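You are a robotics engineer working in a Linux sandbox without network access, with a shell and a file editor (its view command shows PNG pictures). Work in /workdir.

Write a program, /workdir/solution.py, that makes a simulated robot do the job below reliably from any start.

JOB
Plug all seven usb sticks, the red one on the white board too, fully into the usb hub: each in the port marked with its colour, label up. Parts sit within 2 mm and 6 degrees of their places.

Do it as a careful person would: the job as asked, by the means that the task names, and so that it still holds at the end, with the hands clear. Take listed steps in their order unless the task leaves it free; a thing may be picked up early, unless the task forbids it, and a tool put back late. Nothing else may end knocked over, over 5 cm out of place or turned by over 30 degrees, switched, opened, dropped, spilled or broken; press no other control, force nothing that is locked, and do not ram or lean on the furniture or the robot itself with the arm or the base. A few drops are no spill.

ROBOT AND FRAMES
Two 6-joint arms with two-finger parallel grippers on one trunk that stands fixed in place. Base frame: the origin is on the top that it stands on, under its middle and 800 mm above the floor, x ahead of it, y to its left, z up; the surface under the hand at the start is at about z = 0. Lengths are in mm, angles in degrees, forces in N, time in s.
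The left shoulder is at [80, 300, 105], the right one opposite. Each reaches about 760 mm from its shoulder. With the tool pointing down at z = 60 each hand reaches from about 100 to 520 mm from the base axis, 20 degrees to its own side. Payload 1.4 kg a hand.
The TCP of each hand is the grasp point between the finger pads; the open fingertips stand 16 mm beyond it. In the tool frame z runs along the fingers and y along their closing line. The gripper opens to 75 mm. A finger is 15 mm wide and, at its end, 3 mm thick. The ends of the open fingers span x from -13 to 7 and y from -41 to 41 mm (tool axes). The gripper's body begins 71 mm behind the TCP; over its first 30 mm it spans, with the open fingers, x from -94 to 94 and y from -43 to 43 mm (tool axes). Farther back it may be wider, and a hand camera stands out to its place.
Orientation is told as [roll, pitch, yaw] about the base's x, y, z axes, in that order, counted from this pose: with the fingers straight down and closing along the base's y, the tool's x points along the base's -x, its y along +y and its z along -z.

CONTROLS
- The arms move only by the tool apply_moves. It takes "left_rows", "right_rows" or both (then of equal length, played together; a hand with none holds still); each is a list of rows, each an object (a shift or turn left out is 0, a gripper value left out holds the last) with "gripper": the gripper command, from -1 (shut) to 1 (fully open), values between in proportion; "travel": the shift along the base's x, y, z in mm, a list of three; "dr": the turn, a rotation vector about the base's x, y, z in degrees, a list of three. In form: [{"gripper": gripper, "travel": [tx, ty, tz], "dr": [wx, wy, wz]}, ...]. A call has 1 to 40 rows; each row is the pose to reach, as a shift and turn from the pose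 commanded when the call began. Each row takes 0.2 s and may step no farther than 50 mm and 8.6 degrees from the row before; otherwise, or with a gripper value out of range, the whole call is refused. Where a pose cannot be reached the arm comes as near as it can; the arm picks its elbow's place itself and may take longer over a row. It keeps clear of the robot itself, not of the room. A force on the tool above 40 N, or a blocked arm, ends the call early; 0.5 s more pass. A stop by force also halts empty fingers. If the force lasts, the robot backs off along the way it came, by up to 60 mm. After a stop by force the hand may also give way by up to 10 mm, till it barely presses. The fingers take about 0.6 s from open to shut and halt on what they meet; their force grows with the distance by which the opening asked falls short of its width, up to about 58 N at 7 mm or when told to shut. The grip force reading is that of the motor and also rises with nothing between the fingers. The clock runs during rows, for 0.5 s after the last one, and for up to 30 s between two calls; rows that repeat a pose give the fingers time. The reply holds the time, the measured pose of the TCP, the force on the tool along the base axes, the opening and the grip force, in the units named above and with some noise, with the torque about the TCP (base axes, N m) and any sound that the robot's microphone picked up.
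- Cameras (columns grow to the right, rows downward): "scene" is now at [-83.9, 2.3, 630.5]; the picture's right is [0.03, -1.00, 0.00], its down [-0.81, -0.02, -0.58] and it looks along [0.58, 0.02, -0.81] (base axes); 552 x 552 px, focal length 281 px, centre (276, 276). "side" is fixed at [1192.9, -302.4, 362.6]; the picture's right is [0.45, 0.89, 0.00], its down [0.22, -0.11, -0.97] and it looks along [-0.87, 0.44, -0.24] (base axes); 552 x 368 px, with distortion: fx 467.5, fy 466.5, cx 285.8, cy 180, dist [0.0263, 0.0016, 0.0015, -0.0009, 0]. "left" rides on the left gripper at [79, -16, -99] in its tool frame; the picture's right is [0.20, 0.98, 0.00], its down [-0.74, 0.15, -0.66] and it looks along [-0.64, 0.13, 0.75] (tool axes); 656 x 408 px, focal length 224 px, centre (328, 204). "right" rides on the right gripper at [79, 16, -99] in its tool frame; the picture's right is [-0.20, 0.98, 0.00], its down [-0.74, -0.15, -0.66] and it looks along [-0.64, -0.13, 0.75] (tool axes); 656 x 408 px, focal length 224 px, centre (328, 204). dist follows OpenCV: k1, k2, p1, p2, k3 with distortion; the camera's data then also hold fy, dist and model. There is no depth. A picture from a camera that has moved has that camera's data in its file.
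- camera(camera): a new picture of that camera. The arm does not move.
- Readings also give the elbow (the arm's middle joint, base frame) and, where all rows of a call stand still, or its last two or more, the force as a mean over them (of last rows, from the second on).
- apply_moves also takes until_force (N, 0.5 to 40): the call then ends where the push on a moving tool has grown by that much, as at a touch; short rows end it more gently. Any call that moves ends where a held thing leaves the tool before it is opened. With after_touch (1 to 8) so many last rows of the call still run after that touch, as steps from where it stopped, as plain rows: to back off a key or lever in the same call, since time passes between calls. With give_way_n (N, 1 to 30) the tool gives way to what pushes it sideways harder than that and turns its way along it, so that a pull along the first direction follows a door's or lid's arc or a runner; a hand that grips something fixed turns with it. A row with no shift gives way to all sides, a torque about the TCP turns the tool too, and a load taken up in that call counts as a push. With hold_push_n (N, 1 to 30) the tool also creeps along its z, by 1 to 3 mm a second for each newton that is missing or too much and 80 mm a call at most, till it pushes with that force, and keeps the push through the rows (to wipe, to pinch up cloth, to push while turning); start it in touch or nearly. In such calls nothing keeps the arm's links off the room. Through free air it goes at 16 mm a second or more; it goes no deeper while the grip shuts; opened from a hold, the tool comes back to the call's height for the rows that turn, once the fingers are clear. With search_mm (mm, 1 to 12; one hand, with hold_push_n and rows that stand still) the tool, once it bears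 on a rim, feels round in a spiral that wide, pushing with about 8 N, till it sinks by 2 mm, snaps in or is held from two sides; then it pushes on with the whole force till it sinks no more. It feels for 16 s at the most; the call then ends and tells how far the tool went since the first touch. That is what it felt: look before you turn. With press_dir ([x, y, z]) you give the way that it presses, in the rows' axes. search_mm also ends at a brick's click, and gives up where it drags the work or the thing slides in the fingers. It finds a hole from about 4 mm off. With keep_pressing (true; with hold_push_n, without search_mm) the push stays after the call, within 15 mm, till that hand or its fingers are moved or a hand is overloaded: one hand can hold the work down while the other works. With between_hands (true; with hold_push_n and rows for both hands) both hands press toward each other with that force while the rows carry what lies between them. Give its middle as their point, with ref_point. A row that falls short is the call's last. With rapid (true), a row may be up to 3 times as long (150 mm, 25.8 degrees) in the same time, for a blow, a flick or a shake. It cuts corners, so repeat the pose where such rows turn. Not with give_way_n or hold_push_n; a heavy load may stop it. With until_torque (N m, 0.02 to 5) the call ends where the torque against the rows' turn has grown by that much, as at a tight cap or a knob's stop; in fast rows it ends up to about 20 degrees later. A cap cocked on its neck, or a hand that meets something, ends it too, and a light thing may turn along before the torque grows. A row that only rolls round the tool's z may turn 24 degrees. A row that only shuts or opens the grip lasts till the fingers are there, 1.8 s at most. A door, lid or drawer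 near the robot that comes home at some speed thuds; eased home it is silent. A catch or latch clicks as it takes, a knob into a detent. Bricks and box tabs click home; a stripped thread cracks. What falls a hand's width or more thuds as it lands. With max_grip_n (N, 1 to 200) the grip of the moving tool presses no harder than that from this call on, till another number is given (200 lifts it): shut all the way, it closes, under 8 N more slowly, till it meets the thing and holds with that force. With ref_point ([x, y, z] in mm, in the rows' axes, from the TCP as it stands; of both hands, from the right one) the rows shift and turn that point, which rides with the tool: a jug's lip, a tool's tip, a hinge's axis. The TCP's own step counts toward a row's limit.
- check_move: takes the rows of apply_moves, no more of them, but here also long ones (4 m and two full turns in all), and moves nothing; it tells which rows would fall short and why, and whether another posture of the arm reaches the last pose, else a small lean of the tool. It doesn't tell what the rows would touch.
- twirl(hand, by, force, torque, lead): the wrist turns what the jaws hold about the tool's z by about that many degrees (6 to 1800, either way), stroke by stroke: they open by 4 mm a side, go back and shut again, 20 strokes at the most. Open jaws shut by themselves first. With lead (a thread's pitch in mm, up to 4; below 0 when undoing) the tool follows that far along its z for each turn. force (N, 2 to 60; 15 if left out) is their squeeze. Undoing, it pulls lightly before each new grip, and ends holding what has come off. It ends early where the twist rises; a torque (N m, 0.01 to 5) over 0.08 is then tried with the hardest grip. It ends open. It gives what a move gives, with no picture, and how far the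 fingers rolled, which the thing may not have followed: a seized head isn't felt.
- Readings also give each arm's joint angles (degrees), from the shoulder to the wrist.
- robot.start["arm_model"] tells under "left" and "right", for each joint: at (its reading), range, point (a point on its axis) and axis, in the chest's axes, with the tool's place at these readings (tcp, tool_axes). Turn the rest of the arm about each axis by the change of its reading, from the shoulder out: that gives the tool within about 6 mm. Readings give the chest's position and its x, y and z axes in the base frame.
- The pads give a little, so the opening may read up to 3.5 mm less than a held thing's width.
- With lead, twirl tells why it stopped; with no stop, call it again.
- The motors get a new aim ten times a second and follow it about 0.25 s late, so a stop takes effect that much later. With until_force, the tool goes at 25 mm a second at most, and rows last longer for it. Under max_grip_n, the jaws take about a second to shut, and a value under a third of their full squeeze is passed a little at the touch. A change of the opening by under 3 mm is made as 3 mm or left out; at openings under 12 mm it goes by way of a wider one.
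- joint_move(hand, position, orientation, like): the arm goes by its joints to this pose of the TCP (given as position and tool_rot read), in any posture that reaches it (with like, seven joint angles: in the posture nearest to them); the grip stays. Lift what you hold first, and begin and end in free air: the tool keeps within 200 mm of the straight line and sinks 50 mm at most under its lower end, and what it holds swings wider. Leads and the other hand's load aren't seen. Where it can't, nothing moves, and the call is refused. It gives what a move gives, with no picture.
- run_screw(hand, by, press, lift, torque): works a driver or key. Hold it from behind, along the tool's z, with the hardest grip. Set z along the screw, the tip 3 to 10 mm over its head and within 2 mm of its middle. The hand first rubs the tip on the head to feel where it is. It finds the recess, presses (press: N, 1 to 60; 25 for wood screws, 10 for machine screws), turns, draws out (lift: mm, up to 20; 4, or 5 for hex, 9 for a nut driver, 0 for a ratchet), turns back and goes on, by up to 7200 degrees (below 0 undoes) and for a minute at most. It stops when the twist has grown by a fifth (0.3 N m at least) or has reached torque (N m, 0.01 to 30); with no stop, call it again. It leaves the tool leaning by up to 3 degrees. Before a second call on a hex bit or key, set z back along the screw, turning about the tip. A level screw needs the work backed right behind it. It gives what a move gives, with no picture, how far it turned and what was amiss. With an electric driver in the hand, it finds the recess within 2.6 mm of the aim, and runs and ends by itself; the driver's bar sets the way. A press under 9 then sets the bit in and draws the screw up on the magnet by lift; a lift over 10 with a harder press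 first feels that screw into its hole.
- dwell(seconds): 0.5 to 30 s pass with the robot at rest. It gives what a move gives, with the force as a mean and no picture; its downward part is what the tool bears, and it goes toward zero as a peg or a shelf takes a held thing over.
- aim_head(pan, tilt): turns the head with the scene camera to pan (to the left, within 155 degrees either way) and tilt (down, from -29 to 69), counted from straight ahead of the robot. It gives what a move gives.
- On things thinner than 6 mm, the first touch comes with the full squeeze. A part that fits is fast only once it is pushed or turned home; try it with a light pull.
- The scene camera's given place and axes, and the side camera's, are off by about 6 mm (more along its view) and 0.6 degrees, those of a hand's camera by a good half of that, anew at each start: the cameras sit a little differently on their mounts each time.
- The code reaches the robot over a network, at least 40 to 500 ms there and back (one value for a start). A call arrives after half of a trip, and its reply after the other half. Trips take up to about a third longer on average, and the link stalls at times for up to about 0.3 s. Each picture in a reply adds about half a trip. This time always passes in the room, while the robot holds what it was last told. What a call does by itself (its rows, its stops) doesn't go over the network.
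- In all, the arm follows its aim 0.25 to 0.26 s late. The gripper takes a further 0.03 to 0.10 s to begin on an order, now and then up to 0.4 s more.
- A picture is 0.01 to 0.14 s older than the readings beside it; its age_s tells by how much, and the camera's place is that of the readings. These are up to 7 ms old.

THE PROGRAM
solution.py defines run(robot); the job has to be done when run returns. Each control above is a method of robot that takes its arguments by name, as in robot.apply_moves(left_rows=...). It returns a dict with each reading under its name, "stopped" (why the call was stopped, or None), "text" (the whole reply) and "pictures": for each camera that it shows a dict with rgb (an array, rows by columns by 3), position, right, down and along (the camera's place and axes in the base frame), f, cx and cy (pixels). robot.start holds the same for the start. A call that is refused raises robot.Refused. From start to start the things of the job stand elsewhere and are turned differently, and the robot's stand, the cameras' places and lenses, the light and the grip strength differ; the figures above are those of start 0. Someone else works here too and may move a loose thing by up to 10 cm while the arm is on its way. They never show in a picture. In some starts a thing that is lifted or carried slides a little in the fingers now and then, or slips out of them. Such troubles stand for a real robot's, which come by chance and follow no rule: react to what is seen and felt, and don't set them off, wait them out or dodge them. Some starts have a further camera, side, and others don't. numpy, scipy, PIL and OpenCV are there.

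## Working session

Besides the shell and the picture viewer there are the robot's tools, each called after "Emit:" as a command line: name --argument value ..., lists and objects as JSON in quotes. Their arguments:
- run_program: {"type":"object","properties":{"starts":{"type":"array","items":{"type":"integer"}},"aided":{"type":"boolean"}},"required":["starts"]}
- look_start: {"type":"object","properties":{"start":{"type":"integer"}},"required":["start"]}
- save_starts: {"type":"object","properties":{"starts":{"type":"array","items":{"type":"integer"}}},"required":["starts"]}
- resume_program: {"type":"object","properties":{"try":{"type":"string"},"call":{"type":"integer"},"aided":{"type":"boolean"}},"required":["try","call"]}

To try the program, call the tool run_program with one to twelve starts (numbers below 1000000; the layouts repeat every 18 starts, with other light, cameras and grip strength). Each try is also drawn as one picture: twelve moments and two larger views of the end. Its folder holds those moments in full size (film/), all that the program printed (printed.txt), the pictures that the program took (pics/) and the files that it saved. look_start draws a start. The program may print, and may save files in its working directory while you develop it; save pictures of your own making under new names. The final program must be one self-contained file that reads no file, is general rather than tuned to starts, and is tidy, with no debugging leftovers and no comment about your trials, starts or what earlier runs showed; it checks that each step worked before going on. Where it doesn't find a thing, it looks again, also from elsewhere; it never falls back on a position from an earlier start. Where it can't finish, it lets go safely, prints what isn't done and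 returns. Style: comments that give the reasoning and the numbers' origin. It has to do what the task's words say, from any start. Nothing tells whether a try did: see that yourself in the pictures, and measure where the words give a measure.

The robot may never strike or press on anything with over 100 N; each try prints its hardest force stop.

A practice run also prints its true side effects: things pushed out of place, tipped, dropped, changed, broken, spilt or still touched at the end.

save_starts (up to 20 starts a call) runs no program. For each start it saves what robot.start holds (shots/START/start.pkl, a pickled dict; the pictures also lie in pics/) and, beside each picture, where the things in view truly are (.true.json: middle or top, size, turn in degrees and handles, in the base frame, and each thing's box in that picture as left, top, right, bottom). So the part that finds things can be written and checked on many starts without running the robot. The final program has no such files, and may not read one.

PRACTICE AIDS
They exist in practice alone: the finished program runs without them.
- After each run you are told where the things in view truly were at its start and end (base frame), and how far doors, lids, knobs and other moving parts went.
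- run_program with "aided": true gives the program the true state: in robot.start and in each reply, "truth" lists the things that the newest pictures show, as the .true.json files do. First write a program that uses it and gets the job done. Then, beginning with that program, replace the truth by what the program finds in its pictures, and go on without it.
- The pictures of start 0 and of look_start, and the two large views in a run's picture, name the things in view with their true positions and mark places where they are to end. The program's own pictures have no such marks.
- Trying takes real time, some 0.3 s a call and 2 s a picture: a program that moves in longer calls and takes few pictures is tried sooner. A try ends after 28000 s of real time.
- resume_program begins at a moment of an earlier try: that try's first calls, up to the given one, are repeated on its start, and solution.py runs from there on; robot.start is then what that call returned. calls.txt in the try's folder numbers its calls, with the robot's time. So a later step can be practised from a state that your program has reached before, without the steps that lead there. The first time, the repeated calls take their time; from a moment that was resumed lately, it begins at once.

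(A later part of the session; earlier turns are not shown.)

Emit:
run_program --starts '[613,614,617,618,620,623,624,625,626,627,628,629]'

```text
start 613: the program ran to its end; ended at 1073 s after 612 calls; force stops 0; side effects: none; picture: runs/041_start613/film.png
truly, at the start (base frame, mm): usb stick middle [605.0, 405.0, 17.0], turned -91.0 degrees; usb stick middle [387.0, 324.0, 4.0], turned 91.0 degrees; usb stick middle [257.0, -89.0, 4.0], turned 80.0 degrees; usb stick middle [313.0, -28.0, 4.0], turned 69.0 degrees; usb stick middle [277.0, -186.0, 4.0], turned -177.0 degrees; usb stick middle [411.0, 19.0, 4.0], turned -180.0 degrees; usb stick middle [367.0, -160.0, 4.0], turned 84.0 degrees; camera target plate middle [456.0, 332.0, 14.0], turned -93.0 degrees; bench scale middle [375.0, -350.0, 9.0], turned -90.0 degrees; crimp pin middle [354.0, 344.0, 3.0], turned -59.0 degrees; copier power key middle [540.0, -316.0, 46.0], slid to -0.0 (shut 0.0, open 2.0); copier copy key middle [540.0, -360.0, 46.0], slid to -0.0 (shut 0.0, open 2.0); dowel pin middle [366.0, 141.0, 29.0], turned -90.0 degrees; bench scale tare button middle [289.0, -405.0, 19.0], slid to -0.0 (shut 0.0, open 2.0); copier check key middle [540.0, -400.0, 46.0], slid to -0.0 (shut 0.0, open 2.0); dowel pin middle [314.0, 141.0, 29.0], turned -90.0 degrees
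truly, at the end (base frame, mm): usb stick middle [193.0, 318.0, 23.0], turned -179.0 degrees; usb stick middle [193.0, 272.0, 23.0], turned 180.0 degrees; usb stick middle [193.0, 226.0, 23.0], turned -180.0 degrees; usb stick middle [193.0, 180.0, 23.0], turned -180.0 degrees; usb stick middle [193.0, 134.0, 23.0], turned -180.0 degrees; usb stick middle [193.0, 88.0, 23.0], turned -180.0 degrees; usb stick middle [193.0, 42.0, 23.0], turned 180.0 degrees; bench scale middle [375.0, -350.0, 9.0], turned -90.0 degrees; bench scale tare button middle [289.0, -405.0, 19.0], slid to -0.0 (shut 0.0, open 2.0); crimp pin middle [354.0, 344.0, 3.0], turned -59.0 degrees; camera target plate middle [456.0, 332.0, 14.0], turned -93.0 degrees; copier check key middle [540.0, -400.0, 46.0], slid to -0.0 (shut 0.0, open 2.0); steel parts dish middle [340.0, -540.0, 21.0], turned -90.0 degrees; copier erase key middle [540.0, -440.0, 46.0], slid to -0.0 (shut 0.0, open 2.0); copier copy key middle [540.0, -360.0, 46.0], slid to -0.0 (shut 0.0, open 2.0); red test lead middle [345.0, 544.0, 3.0]
truly, parts that move: copier power key slides from 0 (shut) to 2 (open) mm: -0 at the start, -0 to -0 on the way, -0 at the end; copier copy key slides from 0 (shut) to 2 (open) mm: -0 at the start, -0 to -0 on the way, -0 at the end; bench scale tare button slides from 0 (shut) to 2 (open) mm: -0 at the start, -0 to -0 on the way, -0 at the end; copier check key slides from 0 (shut) to 2 (open) mm: -0 at the start, -0 to -0 on the way, -0 at the end; copier erase key slides from 0 (shut) to 2 (open) mm: -0 at the start, -0 to -0 on the way, -0 at the end; pendant reverse key slides from 0 (shut) to 2 (open) mm: -0 at the start, -0 to -0 on the way, -0 at the end
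The red stick needs another go: stopped in row 11 (left hand): the held thing left the tool; the commanded pose is now the measured one
All seven sticks are plugged in.

start 614: the program ran to its end; ended at 929 s after 613 calls; force stops 0; side effects: none; picture: runs/041_start614/film.png
truly, at the start (base frame, mm): usb stick middle [621.0, 393.0, 17.0], turned -89.0 degrees; usb stick middle [317.0, 23.0, 4.0], turned -10.0 degrees; usb stick middle [81.0, -123.0, 4.0], turned 73.0 degrees; usb stick middle [159.0, -11.0, 4.0], turned 115.0 degrees; usb stick middle [137.0, -240.0, 4.0], turned 170.0 degrees; usb stick middle [420.0, -91.0, 4.0], turned 120.0 degrees; usb stick middle [424.0, 24.0, 4.0], turned -175.0 degrees; bench scale middle [375.0, -350.0, 9.0], turned -90.0 degrees; camera target plate middle [474.0, 314.0, 14.0], turned -91.0 degrees; crimp pin middle [354.0, 344.0, 3.0], turned -59.0 degrees; copier power key middle [540.0, -316.0, 46.0], slid to -0.0 (shut 0.0, open 2.0); copier copy key middle [540.0, -360.0, 46.0], slid to -0.0 (shut 0.0, open 2.0); dowel pin middle [366.0, 141.0, 29.0], turned -90.0 degrees; bench scale tare button middle [289.0, -405.0, 19.0], slid to -0.0 (shut 0.0, open 2.0); copier check key middle [540.0, -400.0, 46.0], slid to -0.0 (shut 0.0, open 2.0); dowel pin middle [314.0, 141.0, 29.0], turned -90.0 degrees
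truly, at the end (base frame, mm): usb stick middle [193.0, 318.0, 23.0], turned 180.0 degrees; usb stick middle [193.0, 272.0, 23.0], turned -180.0 degrees; usb stick middle [193.0, 226.0, 23.0], turned -180.0 degrees; usb stick middle [193.0, 180.0, 23.0], turned 180.0 degrees; usb stick middle [193.0, 134.0, 23.0], turned -180.0 degrees; usb stick middle [193.0, 88.0, 23.0], turned 180.0 degrees; usb stick middle [193.0, 42.0, 23.0], turned -180.0 degrees; bench scale middle [375.0, -350.0, 9.0], turned -90.0 degrees; bench scale tare button middle [289.0, -405.0, 19.0], slid to -0.0 (shut 0.0, open 2.0); crimp pin middle [354.0, 344.0, 3.0], turned -59.0 degrees; copier check key middle [540.0, -400.0, 46.0], slid to -0.0 (shut 0.0, open 2.0); red test lead middle [345.0, 544.0, 3.0]; copier copy key middle [540.0, -360.0, 46.0], slid to -0.0 (shut 0.0, open 2.0); copier erase key middle [540.0, -440.0, 46.0], slid to -0.0 (shut 0.0, open 2.0); steel parts dish middle [340.0, -540.0, 21.0], turned -90.0 degrees; camera target plate middle [474.0, 314.0, 14.0], turned -91.0 degrees
truly, parts that move: copier power key slides from 0 (shut) to 2 (open) mm: -0 at the start, -0 to -0 on the way, -0 at the end; copier copy key slides from 0 (shut) to 2 (open) mm: -0 at the start, -0 to -0 on the way, -0 at the end; bench scale tare button slides from 0 (shut) to 2 (open) mm: -0 at the start, -0 to -0 on the way, -0 at the end; copier check key slides from 0 (shut) to 2 (open) mm: -0 at the start, -0 to -0 on the way, -0 at the end; copier erase key slides from 0 (shut) to 2 (open) mm: -0 at the start, -0 to -0 on the way, -0 at the end; pendant reverse key slides from 0 (shut) to 2 (open) mm: -0 at the start, -0 to -0 on the way, -0 at the end; pendant minus key slides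 from 0 (shut) to 2 (open) mm: -0 at the start, -0 to -0 on the way, -0 at the end
All seven sticks are plugged in.

start 617: the program ran to its end; ended at 879 s after 563 calls; force stops 0; side effects: none; picture: runs/041_start617/film.png
truly, at the start (base frame, mm): usb stick middle [605.0, 336.0, 17.0], turned -93.0 degrees; usb stick middle [329.0, 208.0, 4.0], turned -76.0 degrees; usb stick middle [84.0, -63.0, 4.0], turned 130.0 degrees; usb stick middle [406.0, -80.0, 4.0], turned -85.0 degrees; usb stick middle [435.0, 145.0, 4.0], turned 175.0 degrees; usb stick middle [119.0, -163.0, 4.0], turned -54.0 degrees; usb stick middle [336.0, -198.0, 4.0], turned 142.0 degrees; camera target plate middle [453.0, 268.0, 14.0], turned -95.0 degrees; crimp pin middle [354.0, 294.0, 3.0], turned -59.0 degrees; bench scale middle [375.0, -400.0, 9.0], turned -90.0 degrees; copier power key middle [540.0, -366.0, 46.0], slid to -0.0 (shut 0.0, open 2.0); bench scale tare button middle [289.0, -455.0, 19.0], slid to -0.0 (shut 0.0, open 2.0); dowel pin middle [366.0, 91.0, 29.0], turned -90.0 degrees; red test lead middle [345.0, 494.0, 3.0]; dowel pin middle [314.0, 91.0, 29.0], turned -90.0 degrees; stick copier middle [580.0, -430.0, 23.0], turned -90.0 degrees
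truly, at the end (base frame, mm): usb stick middle [193.0, 267.0, 23.0], turned -179.0 degrees; usb stick middle [193.0, 222.0, 23.0], turned 180.0 degrees; usb stick middle [193.0, 176.0, 23.0], turned -180.0 degrees; usb stick middle [193.0, 130.0, 23.0], turned -180.0 degrees; usb stick middle [193.0, 84.0, 23.0], turned 180.0 degrees; usb stick middle [193.0, 38.0, 23.0], turned 180.0 degrees; usb stick middle [193.0, -8.0, 23.0], turned -180.0 degrees; bench scale tare button middle [289.0, -455.0, 19.0], slid to -0.0 (shut 0.0, open 2.0); bench scale middle [375.0, -400.0, 9.0], turned -90.0 degrees; crimp pin middle [354.0, 294.0, 3.0], turned -59.0 degrees; red test lead middle [345.0, 494.0, 3.0]; camera target plate middle [453.0, 268.0, 14.0], turned -95.0 degrees; steel parts dish middle [340.0, -590.0, 21.0], turned -90.0 degrees; copier copy key middle [540.0, -410.0, 46.0], slid to -0.0 (shut 0.0, open 2.0); copier check key middle [540.0, -450.0, 46.0], slid to -0.0 (shut 0.0, open 2.0); copier power key middle [540.0, -366.0, 46.0], slid to -0.0 (shut 0.0, open 2.0)
truly, parts that move: copier power key slides from 0 (shut) to 2 (open) mm: -0 at the start, -0 to -0 on the way, -0 at the end; bench scale tare button slides from 0 (shut) to 2 (open) mm: -0 at the start, -0 to -0 on the way, -0 at the end; copier copy key slides from 0 (shut) to 2 (open) mm: -0 at the start, -0 to -0 on the way, -0 at the end; copier erase key slides from 0 (shut) to 2 (open) mm: -0 at the start, -0 to -0 on the way, -0 at the end; copier check key slides from 0 (shut) to 2 (open) mm: -0 at the start, -0 to -0 on the way, -0 at the end; pendant reverse key slides from 0 (shut) to 2 (open) mm: -0 at the start, -0 to -0 on the way, -0 at the end; pendant stop key slides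 from 0 (shut) to 2 (open) mm: -0 at the start, -0 to -0 on the way, -0 at the end; pendant minus key slides from 0 (shut) to 2 (open) mm: -0 at the start, -0 to -0 on the way, -0 at the end
The yellow stick needs another go: it is no longer under the hand
All seven sticks are plugged in.

start 618: the program ran to its end; ended at 855 s after 459 calls; force stops 0; side effects: none; picture: runs/041_start618/film.png
truly, at the start (base frame, mm): usb stick middle [625.0, 352.0, 17.0], turned -79.0 degrees; usb stick middle [390.0, -28.0, 4.0], turned 44.0 degrees; usb stick middle [98.0, -105.0, 4.0], turned 90.0 degrees; usb stick middle [330.0, -122.0, 4.0], turned -122.0 degrees; usb stick middle [417.0, -168.0, 4.0], turned -158.0 degrees; usb stick middle [347.0, -207.0, 4.0], turned 107.0 degrees; usb stick middle [168.0, -11.0, 4.0], turned 115.0 degrees; crimp pin middle [354.0, 294.0, 3.0], turned -59.0 degrees; camera target plate middle [494.0, 250.0, 14.0], turned -81.0 degrees; bench scale middle [375.0, -400.0, 9.0], turned -90.0 degrees; copier power key middle [540.0, -366.0, 46.0], slid to -0.0 (shut 0.0, open 2.0); copier copy key middle [540.0, -410.0, 46.0], slid to -0.0 (shut 0.0, open 2.0); bench scale tare button middle [289.0, -455.0, 19.0], slid to -0.0 (shut 0.0, open 2.0); copier check key middle [540.0, -450.0, 46.0], slid to -0.0 (shut 0.0, open 2.0); dowel pin middle [366.0, 91.0, 29.0], turned -90.0 degrees; red test lead middle [345.0, 494.0, 3.0]
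truly, at the end (base frame, mm): usb stick middle [193.0, 268.0, 23.0], turned -180.0 degrees; usb stick middle [193.0, 222.0, 23.0], turned 180.0 degrees; usb stick middle [193.0, 176.0, 23.0], turned -180.0 degrees; usb stick middle [193.0, 130.0, 23.0], turned 180.0 degrees; usb stick middle [193.0, 84.0, 23.0], turned 180.0 degrees; usb stick middle [193.0, 38.0, 23.0], turned -180.0 degrees; usb stick middle [193.0, -8.0, 23.0], turned 180.0 degrees; bench scale middle [375.0, -400.0, 9.0], turned -90.0 degrees; bench scale tare button middle [289.0, -455.0, 19.0], slid to -0.0 (shut 0.0, open 2.0); red test lead middle [345.0, 494.0, 3.0]; copier copy key middle [540.0, -410.0, 46.0], slid to -0.0 (shut 0.0, open 2.0); copier check key middle [540.0, -450.0, 46.0], slid to -0.0 (shut 0.0, open 2.0); copier power key middle [540.0, -366.0, 46.0], slid to -0.0 (shut 0.0, open 2.0); copier erase key middle [540.0, -490.0, 46.0], slid to -0.0 (shut 0.0, open 2.0); steel parts dish middle [340.0, -590.0, 21.0], turned -90.0 degrees; stick copier middle [580.0, -430.0, 23.0], turned -90.0 degrees
truly, parts that move: copier power key slides from 0 (shut) to 2 (open) mm: -0 at the start, -0 to -0 on the way, -0 at the end; copier copy key slides from 0 (shut) to 2 (open) mm: -0 at the start, -0 to -0 on the way, -0 at the end; bench scale tare button slides from 0 (shut) to 2 (open) mm: -0 at the start, -0 to -0 on the way, -0 at the end; copier check key slides from 0 (shut) to 2 (open) mm: -0 at the start, -0 to -0 on the way, -0 at the end; copier erase key slides from 0 (shut) to 2 (open) mm: -0 at the start, -0 to -0 on the way, -0 at the end; pendant reverse key slides from 0 (shut) to 2 (open) mm: -0 at the start, -0 to -0 on the way, -0 at the end; pendant minus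 key slides from 0 (shut) to 2 (open) mm: -0 at the start, -0 to -0 on the way, -0 at the end
All seven sticks are plugged in.

start 620: the program ran to its end; ended at 1003 s after 610 calls; force stops 0; side effects: none; picture: runs/041_start620/film.png
truly, at the start (base frame, mm): usb stick middle [605.0, 352.0, 17.0], turned -87.0 degrees; usb stick middle [343.0, -131.0, 4.0], turned -83.0 degrees; usb stick middle [185.0, -241.0, 4.0], turned 65.0 degrees; usb stick middle [330.0, -242.0, 4.0], turned 158.0 degrees; usb stick middle [413.0, -107.0, 4.0], turned 57.0 degrees; usb stick middle [228.0, -154.0, 4.0], turned -128.0 degrees; usb stick middle [427.0, -36.0, 4.0], turned -17.0 degrees; crimp pin middle [354.0, 294.0, 3.0], turned -59.0 degrees; camera target plate middle [462.0, 267.0, 14.0], turned -89.0 degrees; bench scale middle [375.0, -400.0, 9.0], turned -90.0 degrees; copier power key middle [540.0, -366.0, 46.0], slid to -0.0 (shut 0.0, open 2.0); copier copy key middle [540.0, -410.0, 46.0], slid to -0.0 (shut 0.0, open 2.0); bench scale tare button middle [289.0, -455.0, 19.0], slid to -0.0 (shut 0.0, open 2.0); dowel pin middle [366.0, 91.0, 29.0], turned -90.0 degrees; red test lead middle [345.0, 494.0, 3.0]; dowel pin middle [314.0, 91.0, 29.0], turned -90.0 degrees
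truly, at the end (base frame, mm): usb stick middle [193.0, 268.0, 23.0], turned 180.0 degrees; usb stick middle [193.0, 222.0, 23.0], turned 180.0 degrees; usb stick middle [193.0, 176.0, 23.0], turned 180.0 degrees; usb stick middle [193.0, 129.0, 23.0], turned -179.0 degrees; usb stick middle [193.0, 84.0, 23.0], turned -180.0 degrees; usb stick middle [193.0, 37.0, 23.0], turned -179.0 degrees; usb stick middle [193.0, -8.0, 23.0], turned 180.0 degrees; bench scale middle [375.0, -400.0, 9.0], turned -90.0 degrees; bench scale tare button middle [289.0, -455.0, 19.0], slid to -0.0 (shut 0.0, open 2.0); red test lead middle [345.0, 494.0, 3.0]; crimp pin middle [354.0, 294.0, 3.0], turned -59.0 degrees; copier copy key middle [540.0, -410.0, 46.0], slid to -0.0 (shut 0.0, open 2.0); camera target plate middle [462.0, 267.0, 14.0], turned -89.0 degrees; copier check key middle [540.0, -450.0, 46.0], slid to -0.0 (shut 0.0, open 2.0); copier power key middle [540.0, -366.0, 46.0], slid to -0.0 (shut 0.0, open 2.0); steel parts dish middle [340.0, -590.0, 21.0], turned -90.0 degrees
truly, parts that move: copier power key slides from 0 (shut) to 2 (open) mm: -0 at the start, -0 to -0 on the way, -0 at the end; copier copy key slides from 0 (shut) to 2 (open) mm: -0 at the start, -0 to -0 on the way, -0 at the end; bench scale tare button slides from 0 (shut) to 2 (open) mm: -0 at the start, -0 to -0 on the way, -0 at the end; copier erase key slides from 0 (shut) to 2 (open) mm: -0 at the start, -0 to -0 on the way, -0 at the end; copier check key slides from 0 (shut) to 2 (open) mm: -0 at the start, -0 to -0 on the way, -0 at the end; pendant reverse key slides from 0 (shut) to 2 (open) mm: -0 at the start, -0 to -0 on the way, -0 at the end; pendant stop key slides from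 0 (shut) to 2 (open) mm: -0 at the start, -0 to -0 on the way, -0 at the end; pendant minus key slides from 0 (shut) to 2 (open) mm: -0 at the start, -0 to -0 on the way, -0 at the end
The red stick needs another go: it is no longer under the hand
All seven sticks are plugged in.

start 623: the program ran to its end; ended at 1005 s after 551 calls; force stops 0; side effects: none; picture: runs/041_start623/film.png
truly, at the start (base frame, mm): usb stick middle [569.0, 303.0, 17.0], turned -81.0 degrees; usb stick middle [265.0, -77.0, 4.0], turned 22.0 degrees; usb stick middle [185.0, -237.0, 4.0], turned 66.0 degrees; usb stick middle [370.0, -109.0, 4.0], turned 85.0 degrees; usb stick middle [278.0, 125.0, 4.0], turned 9.0 degrees; usb stick middle [380.0, -308.0, 4.0], turned -14.0 degrees; usb stick middle [102.0, -119.0, 4.0], turned -144.0 degrees; camera target plate middle [436.0, 204.0, 14.0], turned -83.0 degrees; copier power key middle [490.0, -416.0, 46.0], slid to -0.0 (shut 0.0, open 2.0); white plastic board middle [553.0, 358.0, 6.0], turned -82.0 degrees; bench scale middle [325.0, -450.0, 9.0], turned -90.0 degrees; copier copy key middle [490.0, -460.0, 46.0], slid to -0.0 (shut 0.0, open 2.0); red test lead middle [295.0, 444.0, 3.0]; copier check key middle [490.0, -500.0, 46.0], slid to -0.0 (shut 0.0, open 2.0); pendant reverse key middle [540.0, 117.0, 26.0], slid to -0.0 (shut 0.0, open 2.0); stick copier middle [530.0, -480.0, 23.0], turned -90.0 degrees
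truly, at the end (base frame, mm): usb stick middle [143.0, 218.0, 23.0], turned -179.0 degrees; usb stick middle [143.0, 172.0, 23.0], turned -180.0 degrees; usb stick middle [143.0, 126.0, 23.0], turned 180.0 degrees; usb stick middle [143.0, 80.0, 23.0], turned 180.0 degrees; usb stick middle [143.0, 34.0, 23.0], turned 180.0 degrees; usb stick middle [143.0, -12.0, 23.0], turned 180.0 degrees; usb stick middle [143.0, -58.0, 23.0], turned -180.0 degrees; bench scale middle [325.0, -450.0, 9.0], turned -90.0 degrees; copier power key middle [490.0, -416.0, 46.0], slid to -0.0 (shut 0.0, open 2.0); red test lead middle [295.0, 444.0, 3.0]; copier copy key middle [490.0, -460.0, 46.0], slid to -0.0 (shut 0.0, open 2.0); copier check key middle [490.0, -500.0, 46.0], slid to -0.0 (shut 0.0, open 2.0); copier erase key middle [490.0, -540.0, 46.0], slid to -0.0 (shut 0.0, open 2.0); bench scale tare button middle [239.0, -505.0, 19.0], slid to -0.0 (shut 0.0, open 2.0); stick copier middle [530.0, -480.0, 23.0], turned -90.0 degrees; crimp pin middle [304.0, 244.0, 3.0], turned -59.0 degrees
truly, parts that move: copier power key slides from 0 (shut) to 2 (open) mm: -0 at the start, -0 to -0 on the way, -0 at the end; copier copy key slides from 0 (shut) to 2 (open) mm: -0 at the start, -0 to -0 on the way, -0 at the end; copier check key slides from 0 (shut) to 2 (open) mm: -0 at the start, -0 to -0 on the way, -0 at the end; pendant reverse key slides from 0 (shut) to 2 (open) mm: -0 at the start, -0 to -0 on the way, -0 at the end; copier erase key slides from 0 (shut) to 2 (open) mm: -0 at the start, -0 to -0 on the way, -0 at the end; bench scale tare button slides from 0 (shut) to 2 (open) mm: -0 at the start, -0 to -0 on the way, -0 at the end; pendant minus key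 slides from 0 (shut) to 2 (open) mm: -0 at the start, -0 to -0 on the way, -0 at the end; pendant run key slides from 0 (shut) to 2 (open) mm: -0 at the start, -0 to -0 on the way, -0 at the end
All seven sticks are plugged in.

start 624: the program ran to its end; ended at 801 s after 453 calls; force stops 0; side effects: none; picture: runs/041_start624/film.png
truly, at the start (base frame, mm): usb stick middle [594.0, 366.0, 17.0], turned -92.0 degrees; usb stick middle [429.0, -169.0, 4.0], turned -102.0 degrees; usb stick middle [346.0, -155.0, 4.0], turned 94.0 degrees; usb stick middle [119.0, -18.0, 4.0], turned -3.0 degrees; usb stick middle [283.0, -319.0, 4.0], turned 163.0 degrees; usb stick middle [221.0, -242.0, 4.0], turned -63.0 degrees; usb stick middle [349.0, -242.0, 4.0], turned 93.0 degrees; camera target plate middle [444.0, 294.0, 14.0], turned -94.0 degrees; crimp pin middle [354.0, 244.0, 3.0], turned -59.0 degrees; bench scale middle [375.0, -450.0, 9.0], turned -90.0 degrees; red test lead middle [345.0, 444.0, 3.0]; white plastic board middle [589.0, 422.0, 6.0], turned -93.0 degrees; bench scale tare button middle [289.0, -505.0, 19.0], slid to -0.0 (shut 0.0, open 2.0); copier check key middle [540.0, -500.0, 46.0], slid to -0.0 (shut 0.0, open 2.0); dowel pin middle [366.0, 41.0, 29.0], turned -90.0 degrees; stick copier middle [580.0, -480.0, 23.0], turned -90.0 degrees
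truly, at the end (base frame, mm): usb stick middle [193.0, 218.0, 23.0], turned -179.0 degrees; usb stick middle [193.0, 172.0, 23.0], turned 179.0 degrees; usb stick middle [193.0, 126.0, 23.0], turned -179.0 degrees; usb stick middle [193.0, 80.0, 23.0], turned 180.0 degrees; usb stick middle [193.0, 34.0, 23.0], turned -179.0 degrees; usb stick middle [193.0, -12.0, 23.0], turned 180.0 degrees; usb stick middle [193.0, -58.0, 23.0], turned -180.0 degrees; bench scale middle [375.0, -450.0, 9.0], turned -90.0 degrees; red test lead middle [345.0, 444.0, 3.0]; bench scale tare button middle [289.0, -505.0, 19.0], slid to -0.0 (shut 0.0, open 2.0); camera target plate middle [444.0, 294.0, 14.0], turned -94.0 degrees; copier power key middle [540.0, -416.0, 46.0], slid to -0.0 (shut 0.0, open 2.0); copier copy key middle [540.0, -460.0, 46.0], slid to -0.0 (shut 0.0, open 2.0); crimp pin middle [354.0, 244.0, 3.0], turned -59.0 degrees; copier check key middle [540.0, -500.0, 46.0], slid to -0.0 (shut 0.0, open 2.0); copier erase key middle [540.0, -540.0, 46.0], slid to -0.0 (shut 0.0, open 2.0)
truly, parts that move: bench scale tare button slides from 0 (shut) to 2 (open) mm: -0 at the start, -0 to -0 on the way, -0 at the end; copier check key slides from 0 (shut) to 2 (open) mm: -0 at the start, -0 to -0 on the way, -0 at the end; copier power key slides from 0 (shut) to 2 (open) mm: -0 at the start, -0 to -0 on the way, -0 at the end; copier copy key slides from 0 (shut) to 2 (open) mm: -0 at the start, -0 to -0 on the way, -0 at the end; copier erase key slides from 0 (shut) to 2 (open) mm: -0 at the start, -0 to -0 on the way, -0 at the end; pendant reverse key slides from 0 (shut) to 2 (open) mm: -0 at the start, -0 to -0 on the way, -0 at the end; pendant power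 key slides from 0 (shut) to 2 (open) mm: -0 at the start, -0 to -0 on the way, -0 at the end; pendant stop key slides from 0 (shut) to 2 (open) mm: -0 at the start, -0 to -0 on the way, -0 at the end
All seven sticks are plugged in.

start 625: the program ran to its end; ended at 1218 s after 949 calls; force stops 0; side effects: none; picture: runs/041_start625/film.png
truly, at the start (base frame, mm): usb stick middle [550.0, 373.0, 17.0], turned -86.0 degrees; usb stick middle [338.0, 163.0, 4.0], turned -177.0 degrees; usb stick middle [380.0, -285.0, 4.0], turned 152.0 degrees; usb stick middle [336.0, -161.0, 4.0], turned -124.0 degrees; usb stick middle [102.0, -62.0, 4.0], turned 90.0 degrees; usb stick middle [309.0, -80.0, 4.0], turned 68.0 degrees; usb stick middle [71.0, -163.0, 4.0], turned 158.0 degrees; camera target plate middle [408.0, 287.0, 14.0], turned -88.0 degrees; copier copy key middle [490.0, -460.0, 46.0], slid to -0.0 (shut 0.0, open 2.0); bench scale middle [325.0, -450.0, 9.0], turned -90.0 degrees; red test lead middle [295.0, 444.0, 3.0]; white plastic board middle [539.0, 429.0, 6.0], turned -87.0 degrees; copier check key middle [490.0, -500.0, 46.0], slid to -0.0 (shut 0.0, open 2.0); pendant reverse key middle [540.0, 117.0, 26.0], slid to -0.0 (shut 0.0, open 2.0); stick copier middle [530.0, -480.0, 23.0], turned -90.0 degrees; pendant power key middle [542.0, 93.0, 26.0], slid to -0.0 (shut 0.0, open 2.0)
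truly, at the end (base frame, mm): usb stick middle [143.0, 217.0, 23.0], turned -178.0 degrees; usb stick middle [249.0, 120.0, 4.0], turned -178.0 degrees; usb stick middle [143.0, 126.0, 23.0], turned 180.0 degrees; usb stick middle [143.0, 80.0, 23.0], turned 180.0 degrees; usb stick middle [143.0, 34.0, 23.0], turned 180.0 degrees; usb stick middle [143.0, -12.0, 23.0], turned -180.0 degrees; usb stick middle [143.0, -58.0, 23.0], turned -180.0 degrees; bench scale middle [325.0, -450.0, 9.0], turned -90.0 degrees; copier copy key middle [490.0, -460.0, 46.0], slid to -0.0 (shut 0.0, open 2.0); red test lead middle [295.0, 444.0, 3.0]; copier check key middle [490.0, -500.0, 46.0], slid to -0.0 (shut 0.0, open 2.0); camera target plate middle [408.0, 287.0, 14.0], turned -88.0 degrees; stick copier middle [530.0, -480.0, 23.0], turned -90.0 degrees; bench scale tare button middle [239.0, -505.0, 19.0], slid to -0.0 (shut 0.0, open 2.0); white plastic board middle [539.0, 429.0, 6.0], turned -87.0 degrees; crimp pin middle [304.0, 244.0, 3.0], turned -59.0 degrees
truly, parts that move: copier copy key slides from 0 (shut) to 2 (open) mm: -0 at the start, -0 to -0 on the way, -0 at the end; copier check key slides from 0 (shut) to 2 (open) mm: -0 at the start, -0 to -0 on the way, -0 at the end; pendant reverse key slides from 0 (shut) to 2 (open) mm: -0 at the start, -0 to -0 on the way, -0 at the end; pendant power key slides from 0 (shut) to 2 (open) mm: -0 at the start, -0 to -0 on the way, -0 at the end; copier power key slides from 0 (shut) to 2 (open) mm: -0 at the start, -0 to -0 on the way, -0 at the end; copier erase key slides from 0 (shut) to 2 (open) mm: -0 at the start, -0 to -0 on the way, -0 at the end; bench scale tare button slides from 0 (shut) to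 2 (open) mm: -0 at the start, -0 to -0 on the way, -0 at the end; pendant minus key slides from 0 (shut) to 2 (open) mm: -0 at the start, -0 to -0 on the way, -0 at the end
he hand
The white stick needs another go: it is no longer under the hand
The white stick needs another go: it is no longer under the hand
The white stick needs another go: it is no longer under the hand
The white stick needs another go: it is no longer under the hand
The white stick needs another go: it is no longer under the hand
The white stick needs another go: it is no longer under the hand
The white stick needs another go: it is no longer under the hand
The white stick needs another go: it is no longer under the hand
The white stick needs another go: it is no longer under the hand
The white stick needs another go: it is no longer under the hand
The white stick needs another go: it is no longer under the hand
The white stick needs another go: it is no longer under the hand
The white stick needs another go: it is no longer under the hand
The white stick needs another go: it is no longer under the hand
The white stick needs another go: it is no longer under the hand
The white stick needs another go: it is no longer under the hand
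The white stick needs another go: it is no longer under the hand
The white stick needs another go: it is no longer under the hand
The white stick needs another go: it is no longer under the hand
The white stick needs another go: it is no longer under the hand
The white stick needs another go: it is no longer under the hand
The white stick needs another go: it is no longer under the hand
The white stick needs another go: it is no longer under the hand
The white stick needs another go: it is no longer under the hand
The white stick needs another go: it is no longer under the hand
The white stick needs another go: it is no longer under the hand
The white stick needs another go: it is no longer under the hand
The white stick needs another go: it is no longer under the hand
The white stick needs another go: it is no longer under the hand
The white stick needs another go: it is no longer under the hand
The white stick needs another go: it is no longer under the hand
The white stick needs another go: it is no longer under the hand
The white stick needs another go: it is no longer under the hand
The white stick needs another go: it is no longer under the hand
The white stick needs another go: it is no longer under the hand
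The white stick needs another go: it is no longer under the hand
The white stick needs another go: it is no longer under the hand
The white stick needs another go: it is no longer under the hand
Not plugged in: white

start 626: the program ran to its end; ended at 954 s after 643 calls; force stops 0; side effects: none; picture: runs/041_start626/film.png
truly, at the start (base frame, mm): usb stick middle [647.0, 389.0, 17.0], turned -91.0 degrees; usb stick middle [181.0, -177.0, 4.0], turned 43.0 degrees; usb stick middle [433.0, -155.0, 4.0], turned -98.0 degrees; usb stick middle [171.0, -86.0, 4.0], turned 70.0 degrees; usb stick middle [386.0, 258.0, 4.0], turned 25.0 degrees; usb stick middle [430.0, -12.0, 4.0], turned -19.0 degrees; usb stick middle [322.0, -92.0, 4.0], turned -123.0 degrees; bench scale middle [375.0, -350.0, 9.0], turned -90.0 degrees; crimp pin middle [354.0, 344.0, 3.0], turned -59.0 degrees; camera target plate middle [498.0, 316.0, 14.0], turned -93.0 degrees; copier power key middle [540.0, -316.0, 46.0], slid to -0.0 (shut 0.0, open 2.0); copier copy key middle [540.0, -360.0, 46.0], slid to -0.0 (shut 0.0, open 2.0); dowel pin middle [366.0, 141.0, 29.0], turned -90.0 degrees; bench scale tare button middle [289.0, -405.0, 19.0], slid to -0.0 (shut 0.0, open 2.0); copier check key middle [540.0, -400.0, 46.0], slid to -0.0 (shut 0.0, open 2.0); dowel pin middle [314.0, 141.0, 29.0], turned -90.0 degrees
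truly, at the end (base frame, mm): usb stick middle [193.0, 318.0, 23.0], turned 179.0 degrees; usb stick middle [193.0, 272.0, 23.0], turned -180.0 degrees; usb stick middle [193.0, 226.0, 23.0], turned 180.0 degrees; usb stick middle [193.0, 180.0, 23.0], turned -180.0 degrees; usb stick middle [193.0, 134.0, 23.0], turned 180.0 degrees; usb stick middle [193.0, 88.0, 23.0], turned 180.0 degrees; usb stick middle [193.0, 42.0, 23.0], turned -179.0 degrees; bench scale middle [375.0, -350.0, 9.0], turned -90.0 degrees; crimp pin middle [354.0, 344.0, 3.0], turned -59.0 degrees; bench scale tare button middle [289.0, -405.0, 19.0], slid to -0.0 (shut 0.0, open 2.0); copier check key middle [540.0, -400.0, 46.0], slid to -0.0 (shut 0.0, open 2.0); red test lead middle [345.0, 544.0, 3.0]; copier erase key middle [540.0, -440.0, 46.0], slid to -0.0 (shut 0.0, open 2.0); copier copy key middle [540.0, -360.0, 46.0], slid to -0.0 (shut 0.0, open 2.0); steel parts dish middle [340.0, -540.0, 21.0], turned -90.0 degrees; copier power key middle [540.0, -316.0, 46.0], slid to -0.0 (shut 0.0, open 2.0)
truly, parts that move: copier power key slides from 0 (shut) to 2 (open) mm: -0 at the start, -0 to -0 on the way, -0 at the end; copier copy key slides from 0 (shut) to 2 (open) mm: -0 at the start, -0 to -0 on the way, -0 at the end; bench scale tare button slides from 0 (shut) to 2 (open) mm: -0 at the start, -0 to -0 on the way, -0 at the end; copier check key slides from 0 (shut) to 2 (open) mm: -0 at the start, -0 to -0 on the way, -0 at the end; copier erase key slides from 0 (shut) to 2 (open) mm: -0 at the start, -0 to -0 on the way, -0 at the end; pendant reverse key slides from 0 (shut) to 2 (open) mm: -0 at the start, -0 to -0 on the way, -0 at the end; pendant minus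 key slides from 0 (shut) to 2 (open) mm: -0 at the start, -0 to -0 on the way, -0 at the end; pendant run key slides from 0 (shut) to 2 (open) mm: -0 at the start, -0 to -0 on the way, -0 at the end
The red stick needs another go: it is no longer under the hand
All seven sticks are plugged in.

start 627: the program ran to its end; ended at 828 s after 539 calls; force stops 0; side effects: none; picture: runs/041_start627/film.png
truly, at the start (base frame, mm): usb stick middle [649.0, 385.0, 17.0], turned -93.0 degrees; usb stick middle [351.0, -196.0, 4.0], turned -89.0 degrees; usb stick middle [120.0, 28.0, 4.0], turned 91.0 degrees; usb stick middle [417.0, -30.0, 4.0], turned 178.0 degrees; usb stick middle [176.0, -165.0, 4.0], turned -55.0 degrees; usb stick middle [478.0, -50.0, 4.0], turned 82.0 degrees; usb stick middle [412.0, -174.0, 4.0], turned -177.0 degrees; crimp pin middle [404.0, 294.0, 3.0], turned -59.0 degrees; camera target plate middle [497.0, 318.0, 14.0], turned -95.0 degrees; bench scale middle [425.0, -400.0, 9.0], turned -90.0 degrees; bench scale tare button middle [339.0, -455.0, 19.0], slid to -0.0 (shut 0.0, open 2.0); copier power key middle [590.0, -366.0, 46.0], slid to -0.0 (shut 0.0, open 2.0); dowel pin middle [416.0, 91.0, 29.0], turned -90.0 degrees; dowel pin middle [364.0, 91.0, 29.0], turned -90.0 degrees; red test lead middle [395.0, 494.0, 3.0]; pin stand middle [390.0, 65.0, 9.0], turned -90.0 degrees
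truly, at the end (base frame, mm): usb stick middle [243.0, 268.0, 23.0], turned 180.0 degrees; usb stick middle [243.0, 222.0, 23.0], turned 180.0 degrees; usb stick middle [243.0, 176.0, 23.0], turned -180.0 degrees; usb stick middle [243.0, 130.0, 23.0], turned 180.0 degrees; usb stick middle [243.0, 84.0, 23.0], turned -180.0 degrees; usb stick middle [243.0, 38.0, 23.0], turned 179.0 degrees; usb stick middle [243.0, -8.0, 23.0], turned -180.0 degrees; bench scale tare button middle [339.0, -455.0, 19.0], slid to -0.0 (shut 0.0, open 2.0); bench scale middle [425.0, -400.0, 9.0], turned -90.0 degrees; crimp pin middle [404.0, 294.0, 3.0], turned -59.0 degrees; red test lead middle [395.0, 494.0, 3.0]; camera target plate middle [497.0, 318.0, 14.0], turned -95.0 degrees; steel parts dish middle [390.0, -590.0, 21.0], turned -90.0 degrees; copier copy key middle [590.0, -410.0, 46.0], slid to -0.0 (shut 0.0, open 2.0); copier check key middle [590.0, -450.0, 46.0], slid to -0.0 (shut 0.0, open 2.0); copier power key middle [590.0, -366.0, 46.0], slid to -0.0 (shut 0.0, open 2.0)
truly, parts that move: bench scale tare button slides from 0 (shut) to 2 (open) mm: -0 at the start, -0 to -0 on the way, -0 at the end; copier power key slides from 0 (shut) to 2 (open) mm: -0 at the start, -0 to -0 on the way, -0 at the end; copier erase key slides from 0 (shut) to 2 (open) mm: -0 at the start, -0 to -0 on the way, -0 at the end; copier copy key slides from 0 (shut) to 2 (open) mm: -0 at the start, -0 to -0 on the way, -0 at the end; copier check key slides from 0 (shut) to 2 (open) mm: -0 at the start, -0 to -0 on the way, -0 at the end; pendant reverse key slides from 0 (shut) to 2 (open) mm: -0 at the start, -0 to -0 on the way, -0 at the end; pendant stop key slides from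 0 (shut) to 2 (open) mm: -0 at the start, -0 to -0 on the way, -0 at the end; pendant minus key slides from 0 (shut) to 2 (open) mm: -0 at the start, -0 to -0 on the way, -0 at the end
All seven sticks are plugged in.

start 628: the program ran to its end; ended at 873 s after 572 calls; force stops 0; side effects: none; picture: runs/041_start628/film.png
truly, at the start (base frame, mm): usb stick middle [623.0, 301.0, 17.0], turned -80.0 degrees; usb stick middle [246.0, -249.0, 4.0], turned 45.0 degrees; usb stick middle [371.0, -104.0, 4.0], turned 92.0 degrees; usb stick middle [364.0, 183.0, 4.0], turned -92.0 degrees; usb stick middle [334.0, -197.0, 4.0], turned 44.0 degrees; usb stick middle [162.0, -304.0, 4.0], turned -71.0 degrees; usb stick middle [400.0, -290.0, 4.0], turned 97.0 degrees; crimp pin middle [354.0, 244.0, 3.0], turned -59.0 degrees; camera target plate middle [491.0, 200.0, 14.0], turned -82.0 degrees; bench scale middle [375.0, -450.0, 9.0], turned -90.0 degrees; red test lead middle [345.0, 444.0, 3.0]; white plastic board middle [606.0, 355.0, 6.0], turned -81.0 degrees; bench scale tare button middle [289.0, -505.0, 19.0], slid to -0.0 (shut 0.0, open 2.0); copier check key middle [540.0, -500.0, 46.0], slid to -0.0 (shut 0.0, open 2.0); dowel pin middle [366.0, 41.0, 29.0], turned -90.0 degrees; stick copier middle [580.0, -480.0, 23.0], turned -90.0 degrees
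truly, at the end (base frame, mm): usb stick middle [193.0, 218.0, 23.0], turned -180.0 degrees; usb stick middle [193.0, 172.0, 23.0], turned 180.0 degrees; usb stick middle [193.0, 126.0, 23.0], turned -180.0 degrees; usb stick middle [193.0, 80.0, 23.0], turned -180.0 degrees; usb stick middle [193.0, 34.0, 23.0], turned -180.0 degrees; usb stick middle [193.0, -12.0, 23.0], turned 180.0 degrees; usb stick middle [193.0, -58.0, 23.0], turned 180.0 degrees; bench scale middle [375.0, -450.0, 9.0], turned -90.0 degrees; red test lead middle [345.0, 444.0, 3.0]; bench scale tare button middle [289.0, -505.0, 19.0], slid to -0.0 (shut 0.0, open 2.0); copier power key middle [540.0, -416.0, 46.0], slid to -0.0 (shut 0.0, open 2.0); copier copy key middle [540.0, -460.0, 46.0], slid to -0.0 (shut 0.0, open 2.0); crimp pin middle [354.0, 244.0, 3.0], turned -59.0 degrees; copier check key middle [540.0, -500.0, 46.0], slid to -0.0 (shut 0.0, open 2.0); copier erase key middle [540.0, -540.0, 46.0], slid to -0.0 (shut 0.0, open 2.0); stick copier middle [580.0, -480.0, 23.0], turned -90.0 degrees
truly, parts that move: bench scale tare button slides from 0 (shut) to 2 (open) mm: -0 at the start, -0 to -0 on the way, -0 at the end; copier check key slides from 0 (shut) to 2 (open) mm: -0 at the start, -0 to -0 on the way, -0 at the end; copier power key slides from 0 (shut) to 2 (open) mm: -0 at the start, -0 to -0 on the way, -0 at the end; copier copy key slides from 0 (shut) to 2 (open) mm: -0 at the start, -0 to -0 on the way, -0 at the end; copier erase key slides from 0 (shut) to 2 (open) mm: -0 at the start, -0 to -0 on the way, -0 at the end; pendant reverse key slides from 0 (shut) to 2 (open) mm: -0 at the start, -0 to -0 on the way, -0 at the end; pendant minus key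 slides from 0 (shut) to 2 (open) mm: -0 at the start, -0 to -0 on the way, -0 at the end; pendant stop key slides from 0 (shut) to 2 (open) mm: -0 at the start, -0 to -0 on the way, -0 at the end
The yellow stick needs another go: the hand does not get to its place
All seven sticks are plugged in.

start 629: the program ran to its end; ended at 1128 s after 714 calls; force stops 0; side effects: none; picture: runs/041_start629/film.png
truly, at the start (base frame, mm): usb stick middle [630.0, 318.0, 17.0], turned -93.0 degrees; usb stick middle [327.0, 139.0, 4.0], turned 57.0 degrees; usb stick middle [119.0, -78.0, 4.0], turned -132.0 degrees; usb stick middle [146.0, -344.0, 4.0], turned -64.0 degrees; usb stick middle [219.0, -209.0, 4.0], turned -120.0 degrees; usb stick middle [364.0, -225.0, 4.0], turned 99.0 degrees; usb stick middle [362.0, -111.0, 4.0], turned 12.0 degrees; crimp pin middle [354.0, 244.0, 3.0], turned -59.0 degrees; camera target plate middle [479.0, 250.0, 14.0], turned -95.0 degrees; bench scale middle [375.0, -450.0, 9.0], turned -90.0 degrees; red test lead middle [345.0, 444.0, 3.0]; copier power key middle [540.0, -416.0, 46.0], slid to -0.0 (shut 0.0, open 2.0); copier copy key middle [540.0, -460.0, 46.0], slid to -0.0 (shut 0.0, open 2.0); bench scale tare button middle [289.0, -505.0, 19.0], slid to -0.0 (shut 0.0, open 2.0); copier check key middle [540.0, -500.0, 46.0], slid to -0.0 (shut 0.0, open 2.0); white plastic board middle [627.0, 375.0, 6.0], turned -94.0 degrees
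truly, at the end (base frame, mm): usb stick middle [193.0, 218.0, 23.0], turned -179.0 degrees; usb stick middle [193.0, 172.0, 23.0], turned 179.0 degrees; usb stick middle [193.0, 126.0, 23.0], turned -180.0 degrees; usb stick middle [193.0, 80.0, 23.0], turned 180.0 degrees; usb stick middle [193.0, 34.0, 23.0], turned -179.0 degrees; usb stick middle [193.0, -12.0, 23.0], turned 180.0 degrees; usb stick middle [193.0, -58.0, 23.0], turned -180.0 degrees; bench scale middle [375.0, -450.0, 9.0], turned -90.0 degrees; red test lead middle [345.0, 444.0, 3.0]; bench scale tare button middle [289.0, -505.0, 19.0], slid to -0.0 (shut 0.0, open 2.0); crimp pin middle [354.0, 244.0, 3.0], turned -59.0 degrees; copier power key middle [540.0, -416.0, 46.0], slid to -0.0 (shut 0.0, open 2.0); camera target plate middle [479.0, 250.0, 14.0], turned -95.0 degrees; copier copy key middle [540.0, -460.0, 46.0], slid to -0.0 (shut 0.0, open 2.0); copier check key middle [540.0, -500.0, 46.0], slid to -0.0 (shut 0.0, open 2.0); copier erase key middle [540.0, -540.0, 46.0], slid to -0.0 (shut 0.0, open 2.0)
truly, parts that move: copier power key slides from 0 (shut) to 2 (open) mm: -0 at the start, -0 to -0 on the way, -0 at the end; copier copy key slides from 0 (shut) to 2 (open) mm: -0 at the start, -0 to -0 on the way, -0 at the end; bench scale tare button slides from 0 (shut) to 2 (open) mm: -0 at the start, -0 to -0 on the way, -0 at the end; copier check key slides from 0 (shut) to 2 (open) mm: -0 at the start, -0 to -0 on the way, -0 at the end; copier erase key slides from 0 (shut) to 2 (open) mm: -0 at the start, -0 to -0 on the way, -0 at the end; pendant reverse key slides from 0 (shut) to 2 (open) mm: -0 at the start, -0 to -0 on the way, -0 at the end; pendant minus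 key slides from 0 (shut) to 2 (open) mm: -0 at the start, -0 to -0 on the way, -0 at the end; pendant stop key slides from 0 (shut) to 2 (open) mm: -0 at the start, -0 to -0 on the way, -0 at the end
The orange stick needs another go: it is no longer under the hand
The orange stick needs another go: it is not where it seemed to be
The orange stick needs another go: it is not where it seemed to be
The orange stick needs another go: it is not where it seemed to be
The yellow stick needs another go: the plug does not find the port
All seven sticks are plugged in.
```

```bash
cd /workdir; d=runs/041_start625; head -5 $d/printed.txt; ls $d/pics | grep png | wc -l; ls $d/pics | grep png | sed -n '25,75p' | tr '\n' ' '; cat /tmp/sheet_run.py; sed -n '/^def match_stick/,/^def at_known/p;/^def fit_stick/,/^def colour_of/p' dev/p3.py
```

```text
The white stick needs another go: it is no longer under the hand
The white stick needs another go: it is no longer under the hand
The white stick needs another go: it is no longer under the hand
The white stick needs another go: it is no longer under the hand
The white stick needs another go: it is no longer under the hand
152
114_right.png 119_right.png 124_right.png 129_right.png 134_right.png 147_left.png 153_left.png 169_left.png 176_left.png 180_left.png 186_left.png 204_left.png 209_left.png 227_left.png 237_left.png 240_left.png 252_left.png 259_left.png 262_left.png 269_left.png 277_left.png 280_left.png 290_left.png 296_left.png 299_left.png 307_left.png 311_left.png 319_left.png 322_left.png 330_left.png 333_left.png 342_left.png 347_left.png 355_left.png 358_left.png 367_left.png 370_left.png 378_left.png 383_left.png 392_left.png 397_left.png 405_left.png 408_left.png 417_left.png 420_left.png 428_left.png 431_left.png 439_left.png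 442_left.png 451_left.png 454_left.png import glob,cv2,numpy as np,os,sys
d=sys.argv[1]; skip=int(sys.argv[2]) if len(sys.argv)>2 else 0
ps=sorted(glob.glob(d+'/pics/*.png'),key=lambda p:int(os.path.basename(p).split('_')[0]))
tiles=[]
for p in ps[skip:]:
    im=cv2.imread(p)
    if 'scene' in p or 'side' in p: c=cv2.resize(im,(150,130),interpolation=cv2.INTER_AREA)
    else: c=cv2.resize(im[50:290,190:467],(150,130),interpolation=cv2.INTER_AREA)
    n=os.path.basename(p)[:-4].split('_'); cv2.putText(c,n[0]+n[1][0],(2,12),0,0.45,(0,0,255),1)
    tiles.append(c)
while len(tiles)%11: tiles.append(tiles[0]*0)
cv2.imwrite('/tmp/sheet.png',np.vstack([np.hstack(tiles[i:i+11]) for i in range(0,len(tiles),11)]))
print(len(ps))
def match_stick(view, T, kind, radius, close=False):
    """The best likeness of a drawn stick within radius pixels of T, and the pose there.

    From close by the pattern on its top is enough, so shadows and background can be left out.
    """
    box = view.box_round(view.project(T, stick_corners(9)))
    if box is None or T[2, 3] < 40:
        return 0.0, T
    drawing, close = StickDrawing(T, view.rays(box), kind, 0.9), close and kind in COLOURS
    sigma = 1.5 if close else min(5 * view.f / T[2, 3], 6)
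    template, weights = drawing.template(sigma)
    if close:
        top = (drawing.body_edge(BODY_HALF_HEIGHT) < -1) & ~drawing.unknown
        weights = top * np.where(cut(view.hidden, box), 0.2, 1).astype(np.float32)
    wide = np.array(box) + (0, 0, 2 * radius, 2 * radius)
    image, valid = (cut(cv2.copyMakeBorder(a, *[radius] * 4, cv2.BORDER_CONSTANT), wide)
                    for a in (view.rgb, 1 - view.hidden))
    image = contrast(cv2.GaussianBlur(image, (0, 0), 0.6), valid, sigma)
    _, score, _, at = cv2.minMaxLoc(likeness(image, valid, template, weights))
    return score, frame((*((np.array(at) - radius) / view.f * T[2, 3]), 0)) @ T


def at_known_distance(T, spread):
def fit_stick(view, T, kind, stiffness, prior=None):
    """Fits a stick whose pose T is good to about two pixels, first in a blurred picture.

    Returns the pose in the camera's frame, how dark the lettering is (0 to about 1; on the underside,
    the lanyard's hole) and the misfit, or None if too little of the stick is in sight.
    """
    prior = T if prior is None else prior
    for blur in (1.6, 0.9):
        box = view.box_round(view.project(T, stick_corners(6)))
        if box is None:
            return None
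        rays = view.rays(box)
        drawing = StickDrawing(T, rays, kind, blur)
        mask = (drawing.outline < 1.5 + blur) & ~drawing.unknown
        seen = mask & (cut(view.hidden, box) == 0)
        if seen.sum() < max(60, 0.4 * mask.sum()):
            return None
        image = cv2.GaussianBlur(view.rgb, (0, 0), np.sqrt(blur ** 2 - BLUR ** 2))
        patch = (high_pass(cut(image, box), seen, 2 + blur)[seen],
                 lambda P: high_pass(StickDrawing(P, rays, kind, blur).layers(), seen, 2 + blur)[seen])
        T, _, [(paint, misfit)] = match_layers([patch], T, stiffness, prior, 6)
    return T, -paint[4 if UNDERSIDE in kind else 3].mean() / cut(image, box)[seen].mean(), misfit


def colour_of(view, T, guess):
```

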